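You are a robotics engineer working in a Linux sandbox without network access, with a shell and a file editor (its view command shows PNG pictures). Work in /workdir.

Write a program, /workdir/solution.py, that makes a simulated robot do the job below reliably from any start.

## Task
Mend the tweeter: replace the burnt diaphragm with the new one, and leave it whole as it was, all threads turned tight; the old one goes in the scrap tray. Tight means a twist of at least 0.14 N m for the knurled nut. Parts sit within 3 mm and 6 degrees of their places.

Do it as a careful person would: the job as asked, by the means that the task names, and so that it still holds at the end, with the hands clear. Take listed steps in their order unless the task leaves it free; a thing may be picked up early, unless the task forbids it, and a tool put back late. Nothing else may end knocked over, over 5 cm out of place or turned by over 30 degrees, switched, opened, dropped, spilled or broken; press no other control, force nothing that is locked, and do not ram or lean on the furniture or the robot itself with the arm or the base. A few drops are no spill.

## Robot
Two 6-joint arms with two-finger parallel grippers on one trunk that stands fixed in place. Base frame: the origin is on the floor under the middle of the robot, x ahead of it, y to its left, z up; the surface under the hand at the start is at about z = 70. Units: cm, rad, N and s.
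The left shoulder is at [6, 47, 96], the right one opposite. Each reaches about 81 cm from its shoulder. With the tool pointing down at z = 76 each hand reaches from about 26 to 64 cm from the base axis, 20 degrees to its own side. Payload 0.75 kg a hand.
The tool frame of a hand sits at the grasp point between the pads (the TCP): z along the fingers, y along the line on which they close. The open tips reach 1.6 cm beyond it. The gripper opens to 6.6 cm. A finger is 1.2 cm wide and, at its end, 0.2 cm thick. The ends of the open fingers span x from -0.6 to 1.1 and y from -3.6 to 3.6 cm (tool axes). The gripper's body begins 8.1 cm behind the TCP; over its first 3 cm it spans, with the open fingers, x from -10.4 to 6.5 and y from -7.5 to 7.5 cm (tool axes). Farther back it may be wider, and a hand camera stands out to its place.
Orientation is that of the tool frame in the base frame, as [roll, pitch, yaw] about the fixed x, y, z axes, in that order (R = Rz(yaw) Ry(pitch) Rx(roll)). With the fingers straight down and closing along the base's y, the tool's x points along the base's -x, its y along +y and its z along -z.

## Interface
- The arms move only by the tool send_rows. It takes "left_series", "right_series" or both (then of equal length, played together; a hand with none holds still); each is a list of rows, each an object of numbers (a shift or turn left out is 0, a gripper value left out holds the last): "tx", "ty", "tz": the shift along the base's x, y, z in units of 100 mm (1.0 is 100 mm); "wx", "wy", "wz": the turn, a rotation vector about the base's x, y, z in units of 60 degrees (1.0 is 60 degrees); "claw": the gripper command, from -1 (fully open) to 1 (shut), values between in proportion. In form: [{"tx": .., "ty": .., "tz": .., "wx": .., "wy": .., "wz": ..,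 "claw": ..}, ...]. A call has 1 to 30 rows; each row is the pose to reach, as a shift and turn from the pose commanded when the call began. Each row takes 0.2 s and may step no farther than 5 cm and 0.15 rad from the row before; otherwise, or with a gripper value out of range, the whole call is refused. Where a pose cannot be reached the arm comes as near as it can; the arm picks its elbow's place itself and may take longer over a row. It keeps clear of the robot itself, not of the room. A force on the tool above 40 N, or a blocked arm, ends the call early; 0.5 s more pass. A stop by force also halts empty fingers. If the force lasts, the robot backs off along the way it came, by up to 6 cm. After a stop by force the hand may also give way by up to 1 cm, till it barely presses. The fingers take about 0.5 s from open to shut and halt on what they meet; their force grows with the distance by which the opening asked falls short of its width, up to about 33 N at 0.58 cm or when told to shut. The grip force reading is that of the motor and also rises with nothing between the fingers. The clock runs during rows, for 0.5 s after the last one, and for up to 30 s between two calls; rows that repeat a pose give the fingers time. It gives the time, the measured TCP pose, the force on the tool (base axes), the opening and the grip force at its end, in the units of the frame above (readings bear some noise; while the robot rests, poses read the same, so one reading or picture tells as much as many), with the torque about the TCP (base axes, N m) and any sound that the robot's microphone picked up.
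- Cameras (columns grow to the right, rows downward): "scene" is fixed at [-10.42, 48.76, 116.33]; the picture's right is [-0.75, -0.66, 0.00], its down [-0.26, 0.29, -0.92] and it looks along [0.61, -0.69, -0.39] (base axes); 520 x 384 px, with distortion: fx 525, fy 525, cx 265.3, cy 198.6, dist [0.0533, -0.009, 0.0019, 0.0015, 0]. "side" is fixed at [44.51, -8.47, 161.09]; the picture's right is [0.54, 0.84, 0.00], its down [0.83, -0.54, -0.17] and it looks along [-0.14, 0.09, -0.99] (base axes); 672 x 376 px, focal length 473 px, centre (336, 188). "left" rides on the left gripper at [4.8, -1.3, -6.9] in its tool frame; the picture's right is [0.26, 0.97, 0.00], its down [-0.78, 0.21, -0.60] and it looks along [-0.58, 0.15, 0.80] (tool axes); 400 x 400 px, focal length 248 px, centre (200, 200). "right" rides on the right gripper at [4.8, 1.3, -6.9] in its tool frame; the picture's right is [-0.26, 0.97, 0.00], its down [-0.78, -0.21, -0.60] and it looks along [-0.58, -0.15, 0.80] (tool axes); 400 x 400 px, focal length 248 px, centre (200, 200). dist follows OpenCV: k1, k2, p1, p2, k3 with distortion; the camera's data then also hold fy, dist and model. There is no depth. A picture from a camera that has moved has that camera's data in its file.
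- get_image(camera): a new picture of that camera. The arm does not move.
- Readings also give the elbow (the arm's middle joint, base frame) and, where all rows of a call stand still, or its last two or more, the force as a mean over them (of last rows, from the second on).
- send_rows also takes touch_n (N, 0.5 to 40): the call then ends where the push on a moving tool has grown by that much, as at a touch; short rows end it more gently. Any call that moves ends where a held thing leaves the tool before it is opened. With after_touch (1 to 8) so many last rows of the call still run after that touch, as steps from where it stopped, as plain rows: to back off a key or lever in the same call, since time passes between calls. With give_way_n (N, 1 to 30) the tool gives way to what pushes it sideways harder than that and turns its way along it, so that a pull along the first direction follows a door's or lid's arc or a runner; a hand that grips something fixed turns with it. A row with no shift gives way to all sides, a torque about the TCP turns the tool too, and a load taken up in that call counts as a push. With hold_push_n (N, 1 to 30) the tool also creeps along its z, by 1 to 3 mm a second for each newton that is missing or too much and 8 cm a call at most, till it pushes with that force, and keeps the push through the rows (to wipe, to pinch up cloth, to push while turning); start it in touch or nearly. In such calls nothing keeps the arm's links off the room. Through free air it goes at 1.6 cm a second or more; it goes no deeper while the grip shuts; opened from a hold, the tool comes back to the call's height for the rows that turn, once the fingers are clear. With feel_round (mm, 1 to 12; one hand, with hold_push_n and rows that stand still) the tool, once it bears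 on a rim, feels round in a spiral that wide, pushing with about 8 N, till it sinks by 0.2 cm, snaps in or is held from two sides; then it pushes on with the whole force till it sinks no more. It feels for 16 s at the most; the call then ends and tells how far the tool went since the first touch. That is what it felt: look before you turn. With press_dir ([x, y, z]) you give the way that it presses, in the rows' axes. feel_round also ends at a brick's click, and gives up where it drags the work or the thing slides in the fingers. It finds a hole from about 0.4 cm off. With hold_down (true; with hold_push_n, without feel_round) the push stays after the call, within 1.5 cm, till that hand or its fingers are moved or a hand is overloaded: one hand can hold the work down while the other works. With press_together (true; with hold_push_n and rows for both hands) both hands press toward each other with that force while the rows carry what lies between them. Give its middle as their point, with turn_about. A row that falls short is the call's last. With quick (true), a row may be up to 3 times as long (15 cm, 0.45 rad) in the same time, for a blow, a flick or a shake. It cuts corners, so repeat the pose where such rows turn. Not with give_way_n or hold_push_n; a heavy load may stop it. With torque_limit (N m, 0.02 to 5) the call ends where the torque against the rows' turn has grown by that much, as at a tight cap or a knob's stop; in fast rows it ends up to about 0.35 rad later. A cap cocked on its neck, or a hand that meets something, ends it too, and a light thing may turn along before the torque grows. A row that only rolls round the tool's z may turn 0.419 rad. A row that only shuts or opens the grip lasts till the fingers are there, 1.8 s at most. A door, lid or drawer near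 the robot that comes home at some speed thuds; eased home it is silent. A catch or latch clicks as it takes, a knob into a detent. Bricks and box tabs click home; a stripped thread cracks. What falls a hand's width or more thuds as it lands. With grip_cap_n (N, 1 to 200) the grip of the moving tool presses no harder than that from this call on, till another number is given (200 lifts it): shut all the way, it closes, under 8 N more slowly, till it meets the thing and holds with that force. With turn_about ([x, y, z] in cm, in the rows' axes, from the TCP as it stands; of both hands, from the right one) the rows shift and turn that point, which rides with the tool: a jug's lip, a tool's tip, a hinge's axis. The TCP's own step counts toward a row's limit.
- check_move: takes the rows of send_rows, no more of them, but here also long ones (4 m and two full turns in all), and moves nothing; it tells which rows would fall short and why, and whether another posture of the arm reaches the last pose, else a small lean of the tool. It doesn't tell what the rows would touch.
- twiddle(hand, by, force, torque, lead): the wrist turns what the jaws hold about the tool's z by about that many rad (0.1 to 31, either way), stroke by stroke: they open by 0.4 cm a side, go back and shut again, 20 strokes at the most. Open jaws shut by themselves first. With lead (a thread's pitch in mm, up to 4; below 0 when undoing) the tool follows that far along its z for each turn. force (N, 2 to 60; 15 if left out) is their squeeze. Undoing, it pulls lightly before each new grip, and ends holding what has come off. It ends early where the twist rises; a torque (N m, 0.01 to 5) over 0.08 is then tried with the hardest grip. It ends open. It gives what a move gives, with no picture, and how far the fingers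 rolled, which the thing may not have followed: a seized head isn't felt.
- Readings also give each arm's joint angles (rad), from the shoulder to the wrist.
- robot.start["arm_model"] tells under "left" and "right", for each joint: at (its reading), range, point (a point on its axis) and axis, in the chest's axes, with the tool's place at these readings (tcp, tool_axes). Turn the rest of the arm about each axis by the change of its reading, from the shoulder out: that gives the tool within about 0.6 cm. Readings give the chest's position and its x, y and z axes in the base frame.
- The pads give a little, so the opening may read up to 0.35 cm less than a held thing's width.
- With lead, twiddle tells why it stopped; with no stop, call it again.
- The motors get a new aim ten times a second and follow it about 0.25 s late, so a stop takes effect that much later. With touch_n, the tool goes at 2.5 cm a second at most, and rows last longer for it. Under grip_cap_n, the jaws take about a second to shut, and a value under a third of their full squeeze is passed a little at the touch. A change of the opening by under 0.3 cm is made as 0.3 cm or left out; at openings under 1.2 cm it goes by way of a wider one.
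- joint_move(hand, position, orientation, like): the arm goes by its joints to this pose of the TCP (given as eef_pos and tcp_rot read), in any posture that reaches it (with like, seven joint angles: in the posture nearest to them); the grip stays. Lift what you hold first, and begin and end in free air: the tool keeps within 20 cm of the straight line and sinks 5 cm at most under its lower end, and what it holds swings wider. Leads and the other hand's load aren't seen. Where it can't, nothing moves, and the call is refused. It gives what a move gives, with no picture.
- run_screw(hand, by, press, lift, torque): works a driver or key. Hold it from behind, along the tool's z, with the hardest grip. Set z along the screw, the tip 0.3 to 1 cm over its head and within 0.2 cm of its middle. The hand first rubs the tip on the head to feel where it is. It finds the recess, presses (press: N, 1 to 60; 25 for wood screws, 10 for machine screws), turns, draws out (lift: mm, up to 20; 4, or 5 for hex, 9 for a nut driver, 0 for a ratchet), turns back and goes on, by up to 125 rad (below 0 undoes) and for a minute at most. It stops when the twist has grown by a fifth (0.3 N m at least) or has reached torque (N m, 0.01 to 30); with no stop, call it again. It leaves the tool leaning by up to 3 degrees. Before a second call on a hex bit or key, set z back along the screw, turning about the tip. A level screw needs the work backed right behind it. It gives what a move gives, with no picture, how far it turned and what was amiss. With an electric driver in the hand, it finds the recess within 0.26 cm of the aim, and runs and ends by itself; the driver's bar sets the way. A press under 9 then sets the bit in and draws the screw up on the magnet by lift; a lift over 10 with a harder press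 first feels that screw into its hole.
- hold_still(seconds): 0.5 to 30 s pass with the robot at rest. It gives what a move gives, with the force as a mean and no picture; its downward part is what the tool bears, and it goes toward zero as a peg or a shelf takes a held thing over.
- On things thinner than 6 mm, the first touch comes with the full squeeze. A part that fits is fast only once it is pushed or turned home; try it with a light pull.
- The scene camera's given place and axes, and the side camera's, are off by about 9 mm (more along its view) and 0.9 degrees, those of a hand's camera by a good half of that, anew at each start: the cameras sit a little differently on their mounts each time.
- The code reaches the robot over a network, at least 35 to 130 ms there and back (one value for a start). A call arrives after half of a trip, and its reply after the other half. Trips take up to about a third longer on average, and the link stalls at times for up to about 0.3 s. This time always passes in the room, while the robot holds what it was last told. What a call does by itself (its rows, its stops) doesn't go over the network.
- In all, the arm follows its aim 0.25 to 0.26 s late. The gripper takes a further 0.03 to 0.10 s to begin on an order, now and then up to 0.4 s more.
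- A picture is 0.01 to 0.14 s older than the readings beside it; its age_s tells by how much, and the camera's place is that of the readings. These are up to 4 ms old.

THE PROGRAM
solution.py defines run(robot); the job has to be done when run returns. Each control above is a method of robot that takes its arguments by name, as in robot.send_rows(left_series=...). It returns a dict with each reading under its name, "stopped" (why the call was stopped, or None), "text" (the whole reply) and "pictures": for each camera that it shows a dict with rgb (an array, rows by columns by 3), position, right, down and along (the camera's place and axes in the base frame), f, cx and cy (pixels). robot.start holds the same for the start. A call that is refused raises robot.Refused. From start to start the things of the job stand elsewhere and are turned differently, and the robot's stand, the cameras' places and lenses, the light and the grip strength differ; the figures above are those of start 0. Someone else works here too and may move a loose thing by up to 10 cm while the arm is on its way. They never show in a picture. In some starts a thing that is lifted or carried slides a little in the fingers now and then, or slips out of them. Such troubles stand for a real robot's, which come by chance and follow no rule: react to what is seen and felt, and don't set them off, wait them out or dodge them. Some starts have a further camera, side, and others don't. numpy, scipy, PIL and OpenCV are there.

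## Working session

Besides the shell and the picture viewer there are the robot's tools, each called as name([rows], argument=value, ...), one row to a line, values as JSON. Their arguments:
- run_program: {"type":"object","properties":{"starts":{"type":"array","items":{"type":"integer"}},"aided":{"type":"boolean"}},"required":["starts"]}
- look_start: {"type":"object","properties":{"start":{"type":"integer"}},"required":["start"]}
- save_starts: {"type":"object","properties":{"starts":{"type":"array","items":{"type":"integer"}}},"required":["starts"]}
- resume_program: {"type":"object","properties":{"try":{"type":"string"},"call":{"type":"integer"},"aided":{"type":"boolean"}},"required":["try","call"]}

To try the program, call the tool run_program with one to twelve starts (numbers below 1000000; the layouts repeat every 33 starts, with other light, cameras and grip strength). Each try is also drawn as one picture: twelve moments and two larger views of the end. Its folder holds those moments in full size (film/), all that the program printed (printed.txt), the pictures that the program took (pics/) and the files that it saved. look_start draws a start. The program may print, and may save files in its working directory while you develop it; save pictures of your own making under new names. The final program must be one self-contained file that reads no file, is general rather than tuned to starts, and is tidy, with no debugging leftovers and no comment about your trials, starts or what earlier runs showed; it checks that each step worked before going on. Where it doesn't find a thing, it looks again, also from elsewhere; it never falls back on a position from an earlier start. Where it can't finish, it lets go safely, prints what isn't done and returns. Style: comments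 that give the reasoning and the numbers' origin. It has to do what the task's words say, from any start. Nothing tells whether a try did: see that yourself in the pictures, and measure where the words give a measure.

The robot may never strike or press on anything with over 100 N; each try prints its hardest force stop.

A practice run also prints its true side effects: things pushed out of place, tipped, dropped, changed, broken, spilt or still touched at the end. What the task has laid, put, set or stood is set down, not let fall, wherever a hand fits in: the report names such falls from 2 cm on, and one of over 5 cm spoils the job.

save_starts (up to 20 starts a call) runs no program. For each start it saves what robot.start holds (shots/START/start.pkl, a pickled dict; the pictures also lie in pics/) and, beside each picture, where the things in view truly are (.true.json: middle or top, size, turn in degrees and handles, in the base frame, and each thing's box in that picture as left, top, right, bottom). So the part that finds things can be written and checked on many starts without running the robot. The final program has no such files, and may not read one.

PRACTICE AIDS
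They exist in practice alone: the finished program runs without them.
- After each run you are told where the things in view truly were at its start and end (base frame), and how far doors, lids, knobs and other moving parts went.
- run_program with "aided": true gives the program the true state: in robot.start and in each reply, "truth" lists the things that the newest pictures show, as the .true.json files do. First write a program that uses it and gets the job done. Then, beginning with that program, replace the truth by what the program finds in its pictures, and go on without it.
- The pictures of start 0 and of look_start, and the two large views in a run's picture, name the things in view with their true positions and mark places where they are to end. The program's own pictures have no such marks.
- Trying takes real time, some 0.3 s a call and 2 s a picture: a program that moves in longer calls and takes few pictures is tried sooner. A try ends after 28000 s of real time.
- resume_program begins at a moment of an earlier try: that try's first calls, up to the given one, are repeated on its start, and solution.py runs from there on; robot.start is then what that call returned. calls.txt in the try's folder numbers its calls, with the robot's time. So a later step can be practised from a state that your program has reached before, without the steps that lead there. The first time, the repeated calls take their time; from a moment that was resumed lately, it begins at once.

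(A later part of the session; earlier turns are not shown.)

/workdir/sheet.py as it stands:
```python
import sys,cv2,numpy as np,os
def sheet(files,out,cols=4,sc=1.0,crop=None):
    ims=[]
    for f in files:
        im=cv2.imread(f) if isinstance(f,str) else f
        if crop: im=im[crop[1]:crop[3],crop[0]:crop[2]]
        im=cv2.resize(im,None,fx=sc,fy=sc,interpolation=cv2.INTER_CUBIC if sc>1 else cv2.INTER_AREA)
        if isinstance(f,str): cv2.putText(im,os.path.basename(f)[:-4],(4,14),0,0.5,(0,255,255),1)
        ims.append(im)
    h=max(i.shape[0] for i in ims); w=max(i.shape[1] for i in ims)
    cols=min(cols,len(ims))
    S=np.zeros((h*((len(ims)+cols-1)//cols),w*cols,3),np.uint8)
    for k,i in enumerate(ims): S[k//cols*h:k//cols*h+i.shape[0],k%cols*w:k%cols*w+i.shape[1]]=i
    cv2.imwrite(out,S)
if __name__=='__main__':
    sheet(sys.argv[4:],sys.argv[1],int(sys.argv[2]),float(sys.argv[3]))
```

```bash
cd /workdir && cat src/e_room.py src/f_job.py
```

```text
# ---------------------------------------------------------------- the things and the room

class Kind:
    """The shape of a thing, with its frame in the middle of its foot, and how it is held."""

    def __init__(self, half, corner, height, edges, colour, dome=0.0, hold=0.0):
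        self.half, self.corner, self.height = np.array(half), corner, height
        self.edges, self.colour, self.top = edges, colour, height + dome
        self.round = half[0] == half[1]
        self.outline = rounded(half, corner, 0.5)[0] if not self.round else circle(corner, 16)[0]
        self.solids = [prism(self.outline, 0.0, height)]
        self.foot = lifted(np.r_[self.outline, 0.5 * self.outline[::3], [(0, 0)]], 0.0)
        if dome:
            self.solids.append(np.r_[lifted(circle(1.9, 12)[0], height), lifted(circle(0.9, 12)[0], self.top)])
        self.hold = hold                    # the fingertips' height above its foot
        self.width = 2 * half[0]
        self.opening = self.width + 1.15    # the arm comes down within 3 mm of its aim

    def grasps(self):
        """Tool poses in its frame, with a cost for each. A flat part is held across its
        width, its middle at the middle of the pads; a lean about the line on which they close
        gains reach and leaves them flat on its sides."""
        tips = UP * self.hold
        if self.round:
            return [(downward(tips + UP * TIP, yaw), 0.0) for yaw in np.arange(12) * np.pi / 6]
        return [(turned(downward(tips + UP * TIP, yaw) @ pose((-0.3, 0, 0)), (lean, 0, 0), tips), 15 * abs(lean))
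                for yaw in (np.pi / 2, -np.pi / 2) for lean in (0, 0.08, -0.08, 0.16, -0.16)]


NUT = Kind((NUT_RADIUS, NUT_RADIUS), NUT_RADIUS, NUT_HEIGHT, nut_edges, "brass", hold=0.35)
COVER = Kind(PART_HALF, PART_CORNER, COVER_HEIGHT, cover_edges, "black", hold=0.45)
NEW = Kind(PART_HALF, PART_CORNER, FLANGE, diaphragm_edges, "red", dome=0.8, hold=0.2)
BURNT = Kind(PART_HALF, PART_CORNER, FLANGE, diaphragm_edges, "brown", dome=0.8, hold=0.2)
TRAY = Kind(TRAY_HALF, TRAY_CORNER, TRAY_HEIGHT, tray_edges, "yellow")

STUDS, ASIDE, IN_TRAY, HELD = "on the studs", "aside", "in the tray", "in the hand"


class Thing:
    def __init__(self, name, kind, seat=None, place=ASIDE):
        self.name, self.kind, self.seat, self.place = name, kind, seat, place
        self.rest = seat if place == STUDS else None    # its pose when no hand has it
        self.arm = self.grip = None                     # else the arm, and its pose in the tool

    @property
    def pose(self):
        return self.arm.tool() @ self.grip if self.place == HELD else self.rest

    def lies(self, T, place):
        self.rest, self.place, self.arm, self.grip = T, place, None, None


class Room:
    """What stands where, and what follows from that for seeing and for moving."""

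    def __init__(self):
        self.tray = Thing("scrap tray", TRAY)
        self.new = Thing("new diaphragm", NEW, flat(0, 0, STEEL_TOP))
        self.burnt = Thing("burnt diaphragm", BURNT, flat(0, 0, STEEL_TOP), STUDS)
        self.cover = Thing("cover", COVER, flat(0, 0, STEEL_TOP + FLANGE), STUDS)
        self.nuts = [Thing(name, NUT, flat(0, y, STEEL_TOP + FLANGE + COVER_HEIGHT), STUDS)
                     for name, y in (("right nut", -STUD_Y), ("left nut", STUD_Y))]
        self.things = [self.tray, self.new, self.burnt, self.cover] + self.nuts

    def known(self, skip=()):
        return [thing for thing in self.things if thing.pose is not None and thing not in skip]

    def solids(self, skip=(), above=-np.inf, magnet=True):
        """Convex pieces of all that reaches above a height, and so may hide what lies there."""
        solids = [prism(circle(STUD_RADIUS + 0.05, 8, (0, y))[0], STEEL_TOP, STUD_TOP) for y in (-STUD_Y, STUD_Y)]
        if magnet:
            solids.append(prism(circle(MAGNET_RADIUS, 24)[0], PLATE_TOP, STEEL_TOP))
        solids += [apply(thing.pose, solid) for thing in self.known(skip) for solid in thing.kind.solids]
        return [np.c_[solid[:, :2], np.maximum(solid[:, 2], above)] for solid in solids
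                if solid[:, 2].max() > above + 0.2]

    def gap(self, points, base, skip=(), tweeter=True):
        """The least distance from each set of points to anything in the room."""
        x, z = points[..., 0], points[..., 2]
        gap = (LEAFLET_FOOT + LEAFLET_LEAN * z - x) / np.hypot(1, LEAFLET_LEAN) - 0.5
        # The robot's own platform ends at x = 18.4 and z = 83.5 of its frame.
        gap = np.minimum(gap, np.maximum(x - base[0] - 18.4, z - base[2] - 83.5) - 0.5)
        boxes = [(thing.pose, thing.kind.half, thing.kind.corner, thing.kind.top)
                 for thing in self.known(skip) if thing.place != HELD and (tweeter or thing.place != STUDS)]
        if tweeter:
            boxes += [(np.eye(4), (CLEAT_HALF, CLEAT_HALF), 2.5, CLEAT_TOP),
                      (np.eye(4), (MAGNET_RADIUS, MAGNET_RADIUS), MAGNET_RADIUS, STEEL_TOP),
                      (np.eye(4), (STUD_RADIUS, STUD_Y + STUD_RADIUS), 0.0, STUD_TOP)]
        for T, half, corner, top in boxes:
            local = apply(inv(T), points)
            beyond = np.abs(local[..., :2]) - half + corner
            side = np.linalg.norm(np.maximum(beyond, 0), axis=-1) + np.minimum(beyond.max(axis=-1), 0) - corner
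            gap = np.minimum(gap, np.maximum(side, local[..., 2] - top))
        return gap.min(axis=-1)

    def strain(self, arm, thing, poses, place):
        """A cost for holding a thing at each pose with each of its grasps: infinite where the
        arm can't, else rising as its reach, its wrist's range or the room runs short."""
        grasps, costs = zip(*thing.kind.grasps())
        tools = np.asarray(poses)[None] @ np.array(grasps)[:, None]
        slack = arm.slack(tools)
        points = hand_points(thing.kind.opening) @ tools[..., :3, :3].swapaxes(-1, -2) + tools[..., None, :3, 3]
        gap = self.gap(points, arm.origin(), [thing, self.tray] if place == IN_TRAY else [thing], place != STUDS)
        roll = np.abs(arm.roll_for(tools))
        cost = (np.array(costs)[:, None] + 0.8 * np.maximum(3 - slack, 0) ** 2 + 4 * np.maximum(1.2 - gap, 0) ** 2
                + 0.1 * roll ** 2)
        # A lean of 2 degrees, which any grasp bears, gains the last 0.7 cm.
        return np.where((slack > LEAST_SLACK - 0.7) & (gap > 0.0) & (roll < 2.85), cost, np.inf)

    def free_spots(self, thing, base):
        """Poses on the bare board, and a cost for each: near the tweeter is best, with room
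        for fingers round the neighbours."""
        yaws = [0.0] if thing.kind.round else np.arange(12) * np.pi / 6
        poses = np.array([flat(x, y, 0, yaw) for x in np.arange(BOARD_FRONT, LEAFLET_FOOT, 0.8)
                          for y in np.arange(-BOARD_SIDE, BOARD_SIDE, 1.0) for yaw in yaws])
        points = thing.kind.foot @ poses[:, :3, :3].swapaxes(1, 2) + poses[:, None, :3, 3]
        rim = np.minimum(points[..., 0] - BOARD_FRONT, BOARD_SIDE - np.abs(points[..., 1])).min(axis=1)
        gap = self.gap(points, base, [thing])
        cost = 0.1 * np.linalg.norm(poses[:, :2, 3], axis=1) + np.maximum(2.5 - gap, 0) ** 2 + np.maximum(1.5 - rim, 0) ** 2
        free = (gap > 0.85) & (rim > 0.3)
        return poses[free], cost[free]

    def targets(self, thing, place):
        """The poses that a thing may take in the tray or on the studs."""
        if place == IN_TRAY:
            return [self.tray.pose @ flat(0, 0, TRAY_FLOOR, yaw) for yaw in np.arange(4) * np.pi / 2]
        # The cover goes back the way round that it was; the diaphragm's ends are alike.
        turns = 12 if thing.kind.round else 1 if thing is self.cover else 2
        return [thing.seat @ flat(0, 0, 0, yaw) for yaw in np.arange(turns) * 2 * np.pi / turns]

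    def plan(self, arms, thing, place):
        """The arm, grasp, target and kind of place for a thing's next move. Where no arm
        reaches both ends well, it is first laid on a spot that both arms reach."""
        def strains(poses, at):
            return np.array([self.strain(arm, thing, poses, at) for arm in arms])

        relay = 3.0
        taking = strains([thing.pose], thing.place)
        final = STUDS if place == ASIDE else place
        targets = self.targets(thing, final)
        ending = strains(targets, final)
        ways = [] if place == ASIDE else [(taking + ending, targets, final)]
        if place == ASIDE or ways[0][0].min() > relay:
            spots, cost = self.free_spots(thing, arms[0].origin())
            if len(spots):
                there = strains(spots, ASIDE)
                onward = (there + ending.min(axis=2, keepdims=True)).min(axis=(0, 1))
                if place == ASIDE and min(arm.slack(downward(UP * 6, 0)) for arm in arms) < 2:
                    # One arm barely reaches the tweeter: keep the strip that both reach free.
                    shared = np.min([arm.slack(spots @ downward(UP * 2, 0)) for arm in arms], axis=0)
                    cost = cost + 1.5 * np.clip(shared + 4, 0, 4)
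                ways.append((taking + there + onward + cost + relay, spots, ASIDE))
        total, poses, at = min(ways, key=lambda way: way[0].min(), default=(np.array(np.inf), None, None))
        if not np.isfinite(total.min()):
            raise Trouble(f"no hand can bring the {thing.name} {place}")
        a, g, p = np.unravel_index(total.argmin(), total.shape)
        return arms[a], thing.kind.grasps()[g][0], poses[p], at


# ---------------------------------------------------------------- the job

STROKE = 2.85          # rad to either side; the wrist's range is 3.05
NUT_FREE = 0.45        # cm that a nut climbs, in about six turns, before it comes off
SHUT = 0.0


class Job:
    def __init__(self, robot):
        self.robot = robot
        self.arms = [Arm(robot, "right"), Arm(robot, "left")]
        self.room = Room()
        self.working = None

    # ---- seeing

    def look(self, arm):
        picture = arm.picture()
        picture.magnet = arm.see_magnet(picture, self.room.solids(magnet=False))
        return picture

    def hidden(self, arm, picture, thing, height):
        solids = [apply(inv(picture.camera), solid) for solid in self.room.solids([thing], height)]
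        return picture.mask(arm.own_solids() + solids)

    def measure(self, arm, picture, thing, expected, doubt, turns=(0.0,), span=0.0):
        """Fits a thing near an expected pose; gives its pose in the room, or None."""
        kind = thing.kind
        prior = inv(picture.camera) @ expected
        if prior[2, 3] < 3:
            return None
        hidden = self.hidden(arm, picture, thing, expected[2, 3] + kind.height)
        fits = [picture.fit(kind.edges, prior, doubt, hidden, None, (5, 4, 3, 2, 2))]
        if span and fits[0].share < 0.8:
            start = picture.search(kind.edges, [prior @ flat(0, 0, 0, yaw) for yaw in turns], hidden,
                                   2 * int(span * picture.f / prior[2, 3] / 2 + 1))
            fits.append(picture.fit(kind.edges, prior, doubt, hidden, start, (6, 4, 3, 2, 2)))
        fit = max(fits, key=lambda fit: fit.share * fit.count)
        if fit.share < 0.5 or fit.count < 0.3 * len(kind.edges(inv(prior)[:3, 3])):
            return None
        return picture.camera @ fit.pose

    def see_lying(self, arm, picture, thing):
        """Measures a thing that lies about where it was last seen."""
        T = self.measure(arm, picture, thing, thing.pose, spread((0.01, 0.01, 0.002 if thing.kind.round else 0.2), (1, 1, 0.08)),
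                         (0.0,) if thing.kind.round else (0, 0.12, -0.12), 1.2)
        if T is None:
            raise Lost(f"the {thing.name} is not where it was")
        thing.rest = flat(*T[:2, 3], thing.rest[2, 3], yaw_of(T))

    def feel_held(self, thing):
        if thing.arm.width < thing.kind.width - 0.7:
            raise Lost(f"the {thing.name} has slipped out of the fingers")

    def see_held(self, thing):
        """Measures how a thing sits in the fingers. They centre it; it may slide between them
        and swing about the line on which they close."""
        arm = thing.arm
        self.feel_held(thing)
        picture = self.look(arm)
        R = np.kron(np.eye(2), thing.grip[:3, :3])
        doubt = R.T @ spread((0.01, 0.05, 0.002 if thing.kind.round else 0.03), (0.3, 0.06, 0.15)) @ R
        T = self.measure(arm, picture, thing, picture.camera @ inv(arm.mount()) @ thing.grip, doubt, span=0.8)
        if T is not None:
            thing.grip = arm.mount() @ inv(picture.camera) @ T
        return T is not None

    # ---- moving

    def home(self, arm):
        return downward((30, 30 * arm.sign, 97), 0)

    def take_turn(self, arm):
        """Only one hand is over the board at a time."""
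        if self.working not in (None, arm):
            self.travel(self.working, self.working.base() @ self.home(self.working))
        self.working = arm

    def travel(self, arm, goal, width=None):
        """Goes to a pose by the lowest way that clears everything."""
        start, goal = arm.tool(), arm.within_reach(goal)
        points = hand_points(max(arm.width, width or 0))
        held = [thing for thing in self.room.things if thing.arm is arm]
        for thing in held:
            points = np.r_[points, apply(thing.grip, thing.kind.foot)]
        for height in np.arange(min(start[2, 3], goal[2, 3]), 32, 0.5):
            first, last = (arm.within_reach(raised(T, max(height - T[2, 3], 0))) for T in (start, goal))
            way = arm.sweep(first, last)
            if self.room.gap(np.array([apply(T, points) for T in way]), arm.origin()).min() > 0.8:
                break
        goals = [T for T, other in ((first, start), (last, goal)) if T[2, 3] - other[2, 3] > 0.2] + [goal]
        arm.move(*goals, speed=1.5 if held else 3.5, claw=None if width is None else claw_for(width))
        for thing in held:
            self.feel_held(thing)

    def view(self, arm, point, height, yaw, width=None):
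        """Looks at a point from a height above it."""
        self.take_turn(arm)
        point = np.array(point, float)
        # The fingers leave the upper half of the picture free; its middle looks 15 degrees ahead.
        T = downward(point + UP * height, yaw) @ pose((0.27 * (height + 6.9) - 4.8, 0, 0))
        self.travel(arm, arm.within_reach(T, point), width)
        return self.look(arm)

    # ---- taking and leaving things

    def approach(self, arm, thing, grasp):
        """Brings the open fingers round a thing, looking on the way. False if it has moved
        so far that the grasp must be planned anew."""
        self.take_turn(arm)
        planned = thing.pose
        clear = thing.kind.top - thing.kind.hold + 0.8 if thing.place != STUDS else STUD_TOP + 0.9 - thing.pose[2, 3] - thing.kind.hold
        for _ in range(3):
            aimed = thing.pose
            self.travel(arm, raised(aimed @ grasp, clear), thing.kind.opening)
            picture = self.look(arm)
            if thing.place == STUDS:
                break
            self.see_lying(arm, picture, thing)
            if np.abs(untwist(inv(planned) @ thing.pose) * [0, 0, 5, 1, 1, 0]).max() > 1.0:
                return False
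            if np.linalg.norm((thing.pose - aimed)[:2, 3]) < 0.4:
                break
        goal = thing.pose @ grasp
        arm.settle(raised(goal, clear), side=0.2, height=0.4, yaw=0.05)
        arm.move(goal, speed=0.8)
        arm.settle(goal, side=0.15, height=0.15, yaw=0.04)
        picture = self.look(arm)
        if thing.place != STUDS:
            self.see_lying(arm, picture, thing)
        arm.settle(thing.pose @ grasp, side=0.08 if thing.kind.round else 0.15, height=0.15, yaw=0.04)
        return True

    def grip(self, arm, thing):
        arm.open_to(SHUT)
        if abs(arm.width - thing.kind.width + 0.15) > 0.35:
            arm.open_to(thing.kind.opening)
            arm.move(raised(arm.tool(), 3))
            raise Lost(f"the fingers didn't close on the {thing.name}")

    def lift(self, arm, thing):
        """Lifts what the fingers have closed on, straight up till it is clear."""
        clear = STUD_TOP + 0.8 - thing.pose[2, 3] if thing.place == STUDS else 1.2
        thing.grip = inv(arm.tool()) @ thing.pose
        thing.grip[1, 3] = 0
        thing.arm, thing.place = arm, HELD
        arm.move(raised(arm.tool(), clear), speed=0.4, free=False)
        self.see_held(thing)

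    def unscrew(self, arm, nut):
        """Turns a nut off its thread; a light pull after each late stroke tells when."""
        axis = nut.seat[:3, 3]
        for stroke in range(16):
            arm.roll((STROKE, nut.kind.opening), (STROKE, SHUT))
            self.grip(arm, nut)
            arm.roll((-STROKE, SHUT))
            climbed = min(0.065 * (stroke + 1), NUT_FREE)
            if stroke >= 6:
                before = arm.tool()
                arm.move(raised(before, 0.5), free=False)
                if arm.tool()[2, 3] - before[2, 3] > 0.25:
                    nut.rest = flat(*axis + UP * (climbed + arm.tool()[2, 3] - before[2, 3]))
                    return
            if stroke in (2, 5) or stroke >= 6:
                arm.open_to(nut.kind.opening)
                arm.settle(downward(axis + UP * (climbed + nut.kind.hold + TIP), yaw_of(arm.tool())), side=0.1, yaw=1)
        arm.open_to(nut.kind.opening)
        raise Trouble(f"the {nut.name} doesn't come off")

    def release(self, thing, T, place):
        """Lets go, rises clear of the thing and sees that it lies as meant."""
        arm = thing.arm
        arm.open_to(thing.kind.opening)
        thing.lies(T, place)
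        clear = STUD_TOP + 0.9 - T[2, 3] if place == STUDS else 3.0 if place == IN_TRAY else thing.kind.top + 0.8
        arm.move(raised(arm.tool(), clear), speed=0.8)
        self.see_lying(arm, self.look(arm), thing)

    def set_down(self, thing, target, place):
        arm = thing.arm
        self.travel(arm, raised(target, 3.2 if place == IN_TRAY else 1.2) @ inv(thing.grip))
        self.see_held(thing)
        goal = target @ inv(thing.grip)
        arm.settle(raised(goal, 0.7), side=0.3, height=0.3, yaw=0.05)
        # The arm is soft: aiming 3 mm too low lands the thing for sure, with under 8 N.
        arm.move(raised(goal, -0.3), speed=0.3, free=False)
        self.feel_held(thing)
        self.release(thing, flat(*thing.pose[:2, 3], target[2, 3], yaw_of(thing.pose)), place)

    def onto_studs(self, thing, target):
        """Brings a part's holes over the studs and lowers it as far as it goes."""
        arm = thing.arm
        above = raised(target, STUD_TOP + 0.45 - target[2, 3])
        self.travel(arm, raised(above, 0.5) @ inv(thing.grip))
        for attempt in range(6):
            for side in (0.15, 0.045):
                self.see_held(thing)
                arm.settle(above @ inv(thing.grip), thing.grip[:3, 3], side, 0.2,
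                           1 if thing.kind.round else 0.012, landing=STUD_TOP)
            self.see_held(thing)
            arm.settle(above @ inv(thing.grip), thing.grip[:3, 3], 0.045, 0.3,
                       1 if thing.kind.round else 0.012, landing=STUD_TOP)
            arm.sink(thing.pose[2, 3] - STUD_TOP + 0.5, thing.grip[:3, 3])
            self.see_held(thing)
            if thing.pose[2, 3] < STUD_TOP - 0.2 and tilt_of(thing.pose) < 0.08:
                break
            arm.move(raised(above, 0.3) @ inv(thing.grip), speed=0.4, free=False)
        else:
            raise Trouble(f"the {thing.name} doesn't go onto the studs")
        stop = raised(target, NUT_FREE if thing.kind.round else 0)
        arm.move(raised(stop, -0.3) @ inv(thing.grip), speed=0.25, free=False)
        self.see_held(thing)
        return thing.pose[2, 3] - stop[2, 3]

    def screw_down(self, arm, nut):
        axis = nut.seat[:3, 3]
        arm.roll((STROKE, SHUT))
        nut.lies(raised(nut.seat, NUT_FREE), STUDS)
        for stroke in range(12):
            arm.open_to(nut.kind.opening)
            if stroke in (0, 3):
                arm.settle(downward(axis + UP * (0.3 * (stroke == 0) + 0.4 + TIP), yaw_of(arm.tool())), side=0.1, yaw=1)
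            arm.roll((-STROKE, nut.kind.opening), (-STROKE, SHUT), grip_cap_n=10)
            arm.roll((-STROKE, SHUT), (STROKE, SHUT), grip_cap_n=10)
            if abs(arm.reply[arm.side + "_wrist_torque"][2]) > 0.09 and stroke > 3:
                break
        nut.rest = nut.seat

    def bring(self, thing, place):
        """Takes a thing to a place, finding it again whenever it is lost."""
        for _ in range(10):
            try:
                if thing.pose is None:
                    self.find(thing)
                arm, grasp, target, at = self.room.plan(self.arms, thing, place)
                if not self.approach(arm, thing, grasp):
                    continue
                if thing.kind.round and thing.place == STUDS:
                    self.unscrew(arm, thing)
                else:
                    self.grip(arm, thing)
                if thing.place == STUDS:
                    for each in self.arms:
                        each.doubt_magnet()
                self.lift(arm, thing)
                if thing.kind.round:
                    thing.grip = thing.grip @ flat(0, 0, 0, yaw_of(arm.tool() @ inv(grasp)) - yaw_of(thing.pose))
                if at != STUDS:
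                    self.set_down(thing, target, at)
                elif thing.kind.round:
                    self.onto_studs(thing, target)
                    self.screw_down(arm, thing)
                    arm.open_to(thing.kind.opening, grip_cap_n=200)
                    arm.move(raised(arm.tool(), 2.0))
                    self.look(arm)
                else:
                    self.onto_studs(thing, target)
                    self.release(thing, target, STUDS)
                if at == place:
                    return
            except Lost as news:
                print(f"Looking again: {news}.")
                thing.lies(None, ASIDE)
        raise Trouble(f"the {thing.name} couldn't be brought {place}")

    def survey(self):
        for arm in self.arms:
            arm.reset_command(self.home(arm))
        for arm in self.arms:
            self.locate(arm)
            for height, yaw, width in ((14, 0.0, 3.3), (8, 1.2 * arm.sign, 6.6), (8, -0.9 * arm.sign, 5.9)):
                picture = self.view(arm, (0, 0, 4), height, yaw, width)
            picture = self.view(arm, (-2, 14 * arm.sign, 0), 22, 0.0)
        for thing in (self.room.tray, self.room.new):
            self.find(thing)

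    def steps(self):
        room = self.room
        return [(nut, ASIDE) for nut in room.nuts] + [
            (room.cover, ASIDE), (room.burnt, IN_TRAY), (room.new, STUDS), (room.cover, STUDS)] + [
            (nut, STUDS) for nut in room.nuts]
```

```bash
cd /workdir && cat src/dev.py x3.py build.sh lib.py show.py
```

```text
# ---- development wrapper
import pickle, time, os, base64, copy, traceback
np.set_printoptions(precision=2,suppress=True,linewidth=200)
DEV=dict(pics=[],calls=[],n=0,truth={},checkpoints={})
class Proxy:
    def __init__(s,r): s.r=r; s.start=r.start; s.note(r.start)
    def note(s,o):
        seen={}
        for t in o.get('truth') or []:
            if 'centre' in t: seen.setdefault(t['name'],[]).append(t)
        DEV['truth'].update(seen); DEV['time']=o.get('time')
    def __getattr__(s,name):
        f=getattr(s.r,name)
        def g(**k):
            o=f(**k); DEV['n']+=1; s.note(o)
            if name!='get_image':
                if o.get('stopped'): print(f'   #{DEV["n"]} t={o["time"]} STOPPED',o['stopped'])
                snd=[l for l in o['text'].split('\n') if 'sound' in l.lower() or 'hear' in l.lower() or 'microph' in l.lower()]
                if snd: print(f'   #{DEV["n"]} t={o["time"]} SOUND',snd)
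            return o
        return g
def true_pose(thing,near=None):
    T=DEV['truth']; n={'cover':'black back cover'}.get(thing.name,'knurled nut' if 'nut' in thing.name else thing.name)
    if n not in T or 'driver magnet' not in T: return None
    m=T['driver magnet'][0]; M=flat(*m['centre'][:2],71.2,np.radians(m['yaw']+90))
    c=[(inv(M)@flat(*t['centre'][:2],t['centre'][2]-t['size'][2]/2,np.radians(t['yaw']+90)),t['tilt']) for t in T[n]]
    return min(c,key=lambda x:np.linalg.norm((x[0]-near)[:3,3])) if near is not None else c[0]
def fmt(T): return f"{T[:3,3]} y{np.degrees(yaw_of(T)):.1f} t{np.degrees(tilt_of(T)):.1f}"
def versus(thing,T):
    t=true_pose(thing,T)
    return '' if t is None else f" true {t[0][:3,3]} y{np.degrees(yaw_of(t[0])):.0f} t{t[1]}"
def rd(A):
    r=A.reply; s=A.side
    return f"tool {A.tool()[:3,3]} w{A.width} g{r[s+'_grip_force']} F{r[s+'_wrist_force']} M{r[s+'_wrist_torque']} lag{np.round(1000*(A.aim-A.q)).astype(int)}"
def hd(): return f"#{DEV['n']} t={DEV['time']}"
def patch(cls,name):
    def deco(f):
        old=getattr(cls,name,None); setattr(cls,name,lambda s,*a,**k:f(old,s,*a,**k))
    return deco
@patch(Arm,'picture')
def _(old,s):
    p=old(s); p.fits=[]; p.id=len(DEV['pics'])
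    DEV['pics'].append(dict(rgb=p.rgb,side=s.side,q=s.q.copy(),state=s.state.copy(),cov=s.covariance.copy(),width=s.width,camera=p.camera.copy(),mount=s.mount(),fits=p.fits,t=s.reply['time'],call=DEV['n'],truth=copy.deepcopy(DEV['truth']),
        things=[(t.name,t.place,None if t.pose is None else t.pose.copy()) for t in DEV['job'].room.things],f=p.f,centre=p.centre))
    return p
@patch(Picture,'fit')
def _(old,s,model,prior,cov,hidden=None,*a,**k):
    f=old(s,model,prior,cov,hidden,*a,**k)
    if hasattr(s,'fits'): s.fits.append(dict(name=getattr(model,'__name__','?'),T=f.pose,prior=prior,cov=cov,share=f.share,count=f.count,px=s.trace(model,f.pose,hidden)[0].astype(np.float32)))
    return f
@patch(Arm,'play')
def _(old,s,aims,claw=None,**k):
    r=old(s,aims,claw,**k)
    DEV['calls'].append(dict(side=s.side,t=s.reply['time'],q=s.q.copy(),aim=s.aim.copy(),tool=s.tool(),width=s.width,n=len(aims),learned=s.learned.copy(),call=DEV['n']))
    return r
@patch(Arm,'roll')
def _(old,s,*a,**k):
    r=old(s,*a,**k); print(f'   {hd()} roll {s.rolled():.2f}',rd(s)); return r
@patch(Arm,'sink')
def _(old,s,*a,**k):
    r=old(s,*a,**k); print(f'   {hd()} sink {a[0]:.2f}',rd(s)); return r
@patch(Arm,'move')
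def _(old,s,*a,**k):
    r=old(s,*a,**k)
    if not k.get('free',True): print(f'   {hd()} push to {a[-1][:3,3]}',rd(s))
    return r
@patch(Arm,'open_to')
def _(old,s,w,**k):
    r=old(s,w,**k)
    if w==0: print(f'   {hd()} shut',rd(s))
    return r
@patch(Arm,'see_magnet')
def _(old,s,picture,solids):
    c=s.camera(); f=old(s,picture,solids)
    if f is None:
        if picture.fits: print(f'   {hd()} pic {picture.id} {s.side[0]} magnet not seen',[(round(x["share"],2),x['count']) for x in picture.fits if x['name']=='magnet_edges'])
    else:
        d=picture.camera@inv(c); DEV['pics'][picture.id]['camera']=picture.camera.copy()
        print(f'   {hd()} pic {picture.id} {s.side[0]} magnet {f.share:.2f}/{f.count} innov mm',np.round(10*(apply(d,s.tool()[:3,3])-s.tool()[:3,3]),1),'deg',np.round(np.degrees(turn_vector(d[:3,:3])),1))
    return f
@patch(Arm,'settle')
def _(old,s,goal,point=(0,0,TIP),*a,**k):
    n=DEV['n']; r=old(s,goal,point,*a,**k); point=np.array(point,float); m=s.miss(s.within_reach(goal,apply(goal,point)),point,k.get('landing'))
    if DEV['n']>n: print(f'   {hd()} settle {r} calls {DEV["n"]-n} miss mm',np.round(10*m[3:],1),'deg',np.round(np.degrees(m[:3]),1))
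    return r
@patch(Job,'measure')
def _(old,s,arm,picture,thing,expected,*a,**k):
    n=len(picture.fits); T=old(s,arm,picture,thing,expected,*a,**k)
    print(f'   {hd()} pic {picture.id} {thing.name} ({thing.place})',' '.join(f"{x['share']:.2f}/{x['count']}" for x in picture.fits[n:]),'NOT SEEN at '+fmt(expected) if T is None else fmt(T)+f' d{(T-expected)[:3,3]}',versus(thing,expected))
    return T
@patch(Room,'plan')
def _(old,s,arms,thing,place):
    r=old(s,arms,thing,place); print(f'{hd()} PLAN {thing.name} {place}: {r[0].side} grasp yaw {np.degrees(yaw_of(thing.pose@r[1])):.0f} lean {180-np.degrees(tilt_of(r[1])):.0f} -> {fmt(r[2])} {r[3]}'); return r
def checkpoint(job,k):
    for a in job.arms: a.robot=None; a.reply={x:y for x,y in a.reply.items() if x!='pictures'}
    rb=job.robot; job.robot=None
    def plain(o): return {x:y for x,y in o.__dict__.items() if x not in('chain','kind','arm')}
    DEV['checkpoints'][k]=copy.deepcopy(dict(k=k,n=DEV['n'],truth=DEV['truth'],arms=[plain(a) for a in job.arms],things=[plain(t) for t in job.room.things],working=job.working and job.arms.index(job.working),
        extra={x:y for x,y in job.__dict__.items() if x not in('robot','arms','room','working')},start={x:y for x,y in rb.start.items() if x!='pictures'}))
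    job.robot=rb
    for a in job.arms: a.robot=rb
    print(f'=== checkpoint {k} at call {DEV["n"]} t={DEV["time"]}')
def restore(robot):
    c=pickle.loads(base64.b64decode(RESUME)); robot.start=c['start']; job=Job(robot); DEV['n']=c['n']; DEV['truth']={**c['truth'],**DEV['truth']}
    for a,d in zip(job.arms,c['arms']): a.__dict__.update(d); a.robot=robot
    for t,d in zip(job.room.things,c['things']): t.__dict__.update(d)
    job.__dict__.update(c['extra']); job.working=None if c['working'] is None else job.arms[c['working']]
    return job,c['k']
@patch(Job,'locate')
def _(old,s,arm):
    c=np.array(DEV['truth']['driver magnet'][0]['centre']); c[2]=71.2
    arm.state[6:9]=-c; arm.covariance[6,6]=arm.covariance[7,7]=1
    s.take_turn(arm)
    for w,p,yaw in ((6.6,(31,8*arm.sign,99),-.25*arm.sign),(2.6,(31,8*arm.sign,99),-.25*arm.sign)):
        arm.move(arm.base()@downward(p,yaw),claw=claw_for(w)); pic=arm.picture(); f=arm.see_fingers(pic); print('fingers',f and f.share)
    pic.camera=arm.camera(); arm.see_magnet(pic,s.room.solids(magnet=False))
@patch(Job,'find')
def _(old,s,thing):
    arm=s.working; s.view(arm,(-2,14*arm.sign,0),22,0.0) if thing not in (s.room.tray,s.room.new) else None
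    T=true_pose(thing)[0]; thing.lies(flat(*T[:2,3],0,yaw_of(T)),ASIDE)
def run(robot):
    robot=Proxy(robot)
    try:
        if RESUME: job,first=restore(robot); DEV['job']=job
        else: job=DEV['job']=Job(robot); job.survey(); first=0
        for k,(thing,place) in list(enumerate(job.steps()))[first:LAST]:
            checkpoint(job,k); job.bring(thing,place)
            if k==2: job.view(job.working,(-2,-14,0),22,0.0); job.view(job.working,(-2,-6,0),22,0.0)
        checkpoint(job,LAST)
    except Exception: traceback.print_exc(); print(traceback.format_exc())
    finally: DEV.pop('job',0); pickle.dump(DEV,open('dev.pkl','wb'))
#!/bin/sh
# ./build.sh final | ./build.sh harness.py [LAST [RUN CHECKPOINT]]
cd /workdir
cat src/[a-g]_*.py > solution.py
if [ "$1" != final ]; then
cat src/dev.py $1 >> solution.py
python3 - "$@" <<'P'
import sys,glob,pickle,base64
a=sys.argv[1:]; r=''
if len(a)>2:
    c=pickle.load(open(glob.glob(f'runs/{a[2]}*/dev.pkl')[0],'rb'))['checkpoints'][int(a[3])]; r=base64.b64encode(pickle.dumps(c)).decode(); print('resume at call',c['n'])
open('solution.py','a').write(f'LAST={a[1] if len(a)>1 else 8}\nRESUME={r!r}\n')
P
fi
python3 -c "exec(open('solution.py').read())"
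import pickle,json,glob,sys,time,numpy as np
for f in sorted(glob.glob('/workdir/src/[a-g]_*.py')): exec(open(f).read())
from sheet import sheet
np.set_printoptions(precision=2,suppress=True,linewidth=200)
def load(run): return pickle.load(open(glob.glob(f'/workdir/runs/{run}*/dev.pkl')[0],'rb'))
def pic(p):
    P=Picture(dict(rgb=p['rgb'],f=p['f'],cx=p['centre'][0]+.5,cy=p['centre'][1]+.5)); P.camera=p['camera']; return P
def draw(P,sets,sc=2,crop=None,text=''):
    im=cv2.resize(P.rgb[:,:,::-1],None,fx=sc,fy=sc,interpolation=cv2.INTER_CUBIC)
    for k,px in enumerate(sets):
        for u,v in px: cv2.circle(im,(int((u+.5)*sc),int((v+.5)*sc)),1,[(0,255,0),(255,0,255),(255,255,0),(255,0,0)][k%4],-1)
    if crop is not None: im=np.ascontiguousarray(im[int(crop[1]*sc):int(crop[3]*sc),int(crop[0]*sc):int(crop[2]*sc)])
    cv2.putText(im,text,(4,14),0,.5,(0,255,255),1); return im
import sys,pickle,cv2,numpy as np
from sheet import sheet
# show.py run cols scale ids... [-c x0,y0,x1,y1] [-n]
a=sys.argv[1:]; crop=None; plain='-n' in a
if plain: a.remove('-n')
if '-c' in a: i=a.index('-c'); crop=list(map(int,a[i+1].split(','))); del a[i:i+2]
import glob
D=pickle.load(open(glob.glob('runs/'+a[0]+'*/dev.pkl')[0],'rb')); sc=float(a[2]); ims=[]
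for i in map(int,a[3:]):
    p=D['pics'][i]; im=cv2.resize(p['rgb'][:,:,::-1],None,fx=sc,fy=sc,interpolation=cv2.INTER_CUBIC)
    last={f['name']:f for f in p['fits']}
    for k,f in enumerate(last.values()):
        if not plain:
            for u,v in f['px']: cv2.circle(im,(int((u+.5)*sc),int((v+.5)*sc)),1,[(0,255,0),(255,255,0),(255,0,255),(255,0,0)][k%4],-1)
    if crop: im=np.ascontiguousarray(im[int(crop[1]*sc):int(crop[3]*sc),int(crop[0]*sc):int(crop[2]*sc)])
    cv2.putText(im,f"{i%len(D['pics'])} {p['side'][0]} t={p['t']} "+' '.join(f"{n[:3]}{f['share']:.2f}" for n,f in last.items()),(4,14),0,.5,(0,255,255),1); ims.append(im)
sheet(ims,'v/a.png',int(a[1]))
```

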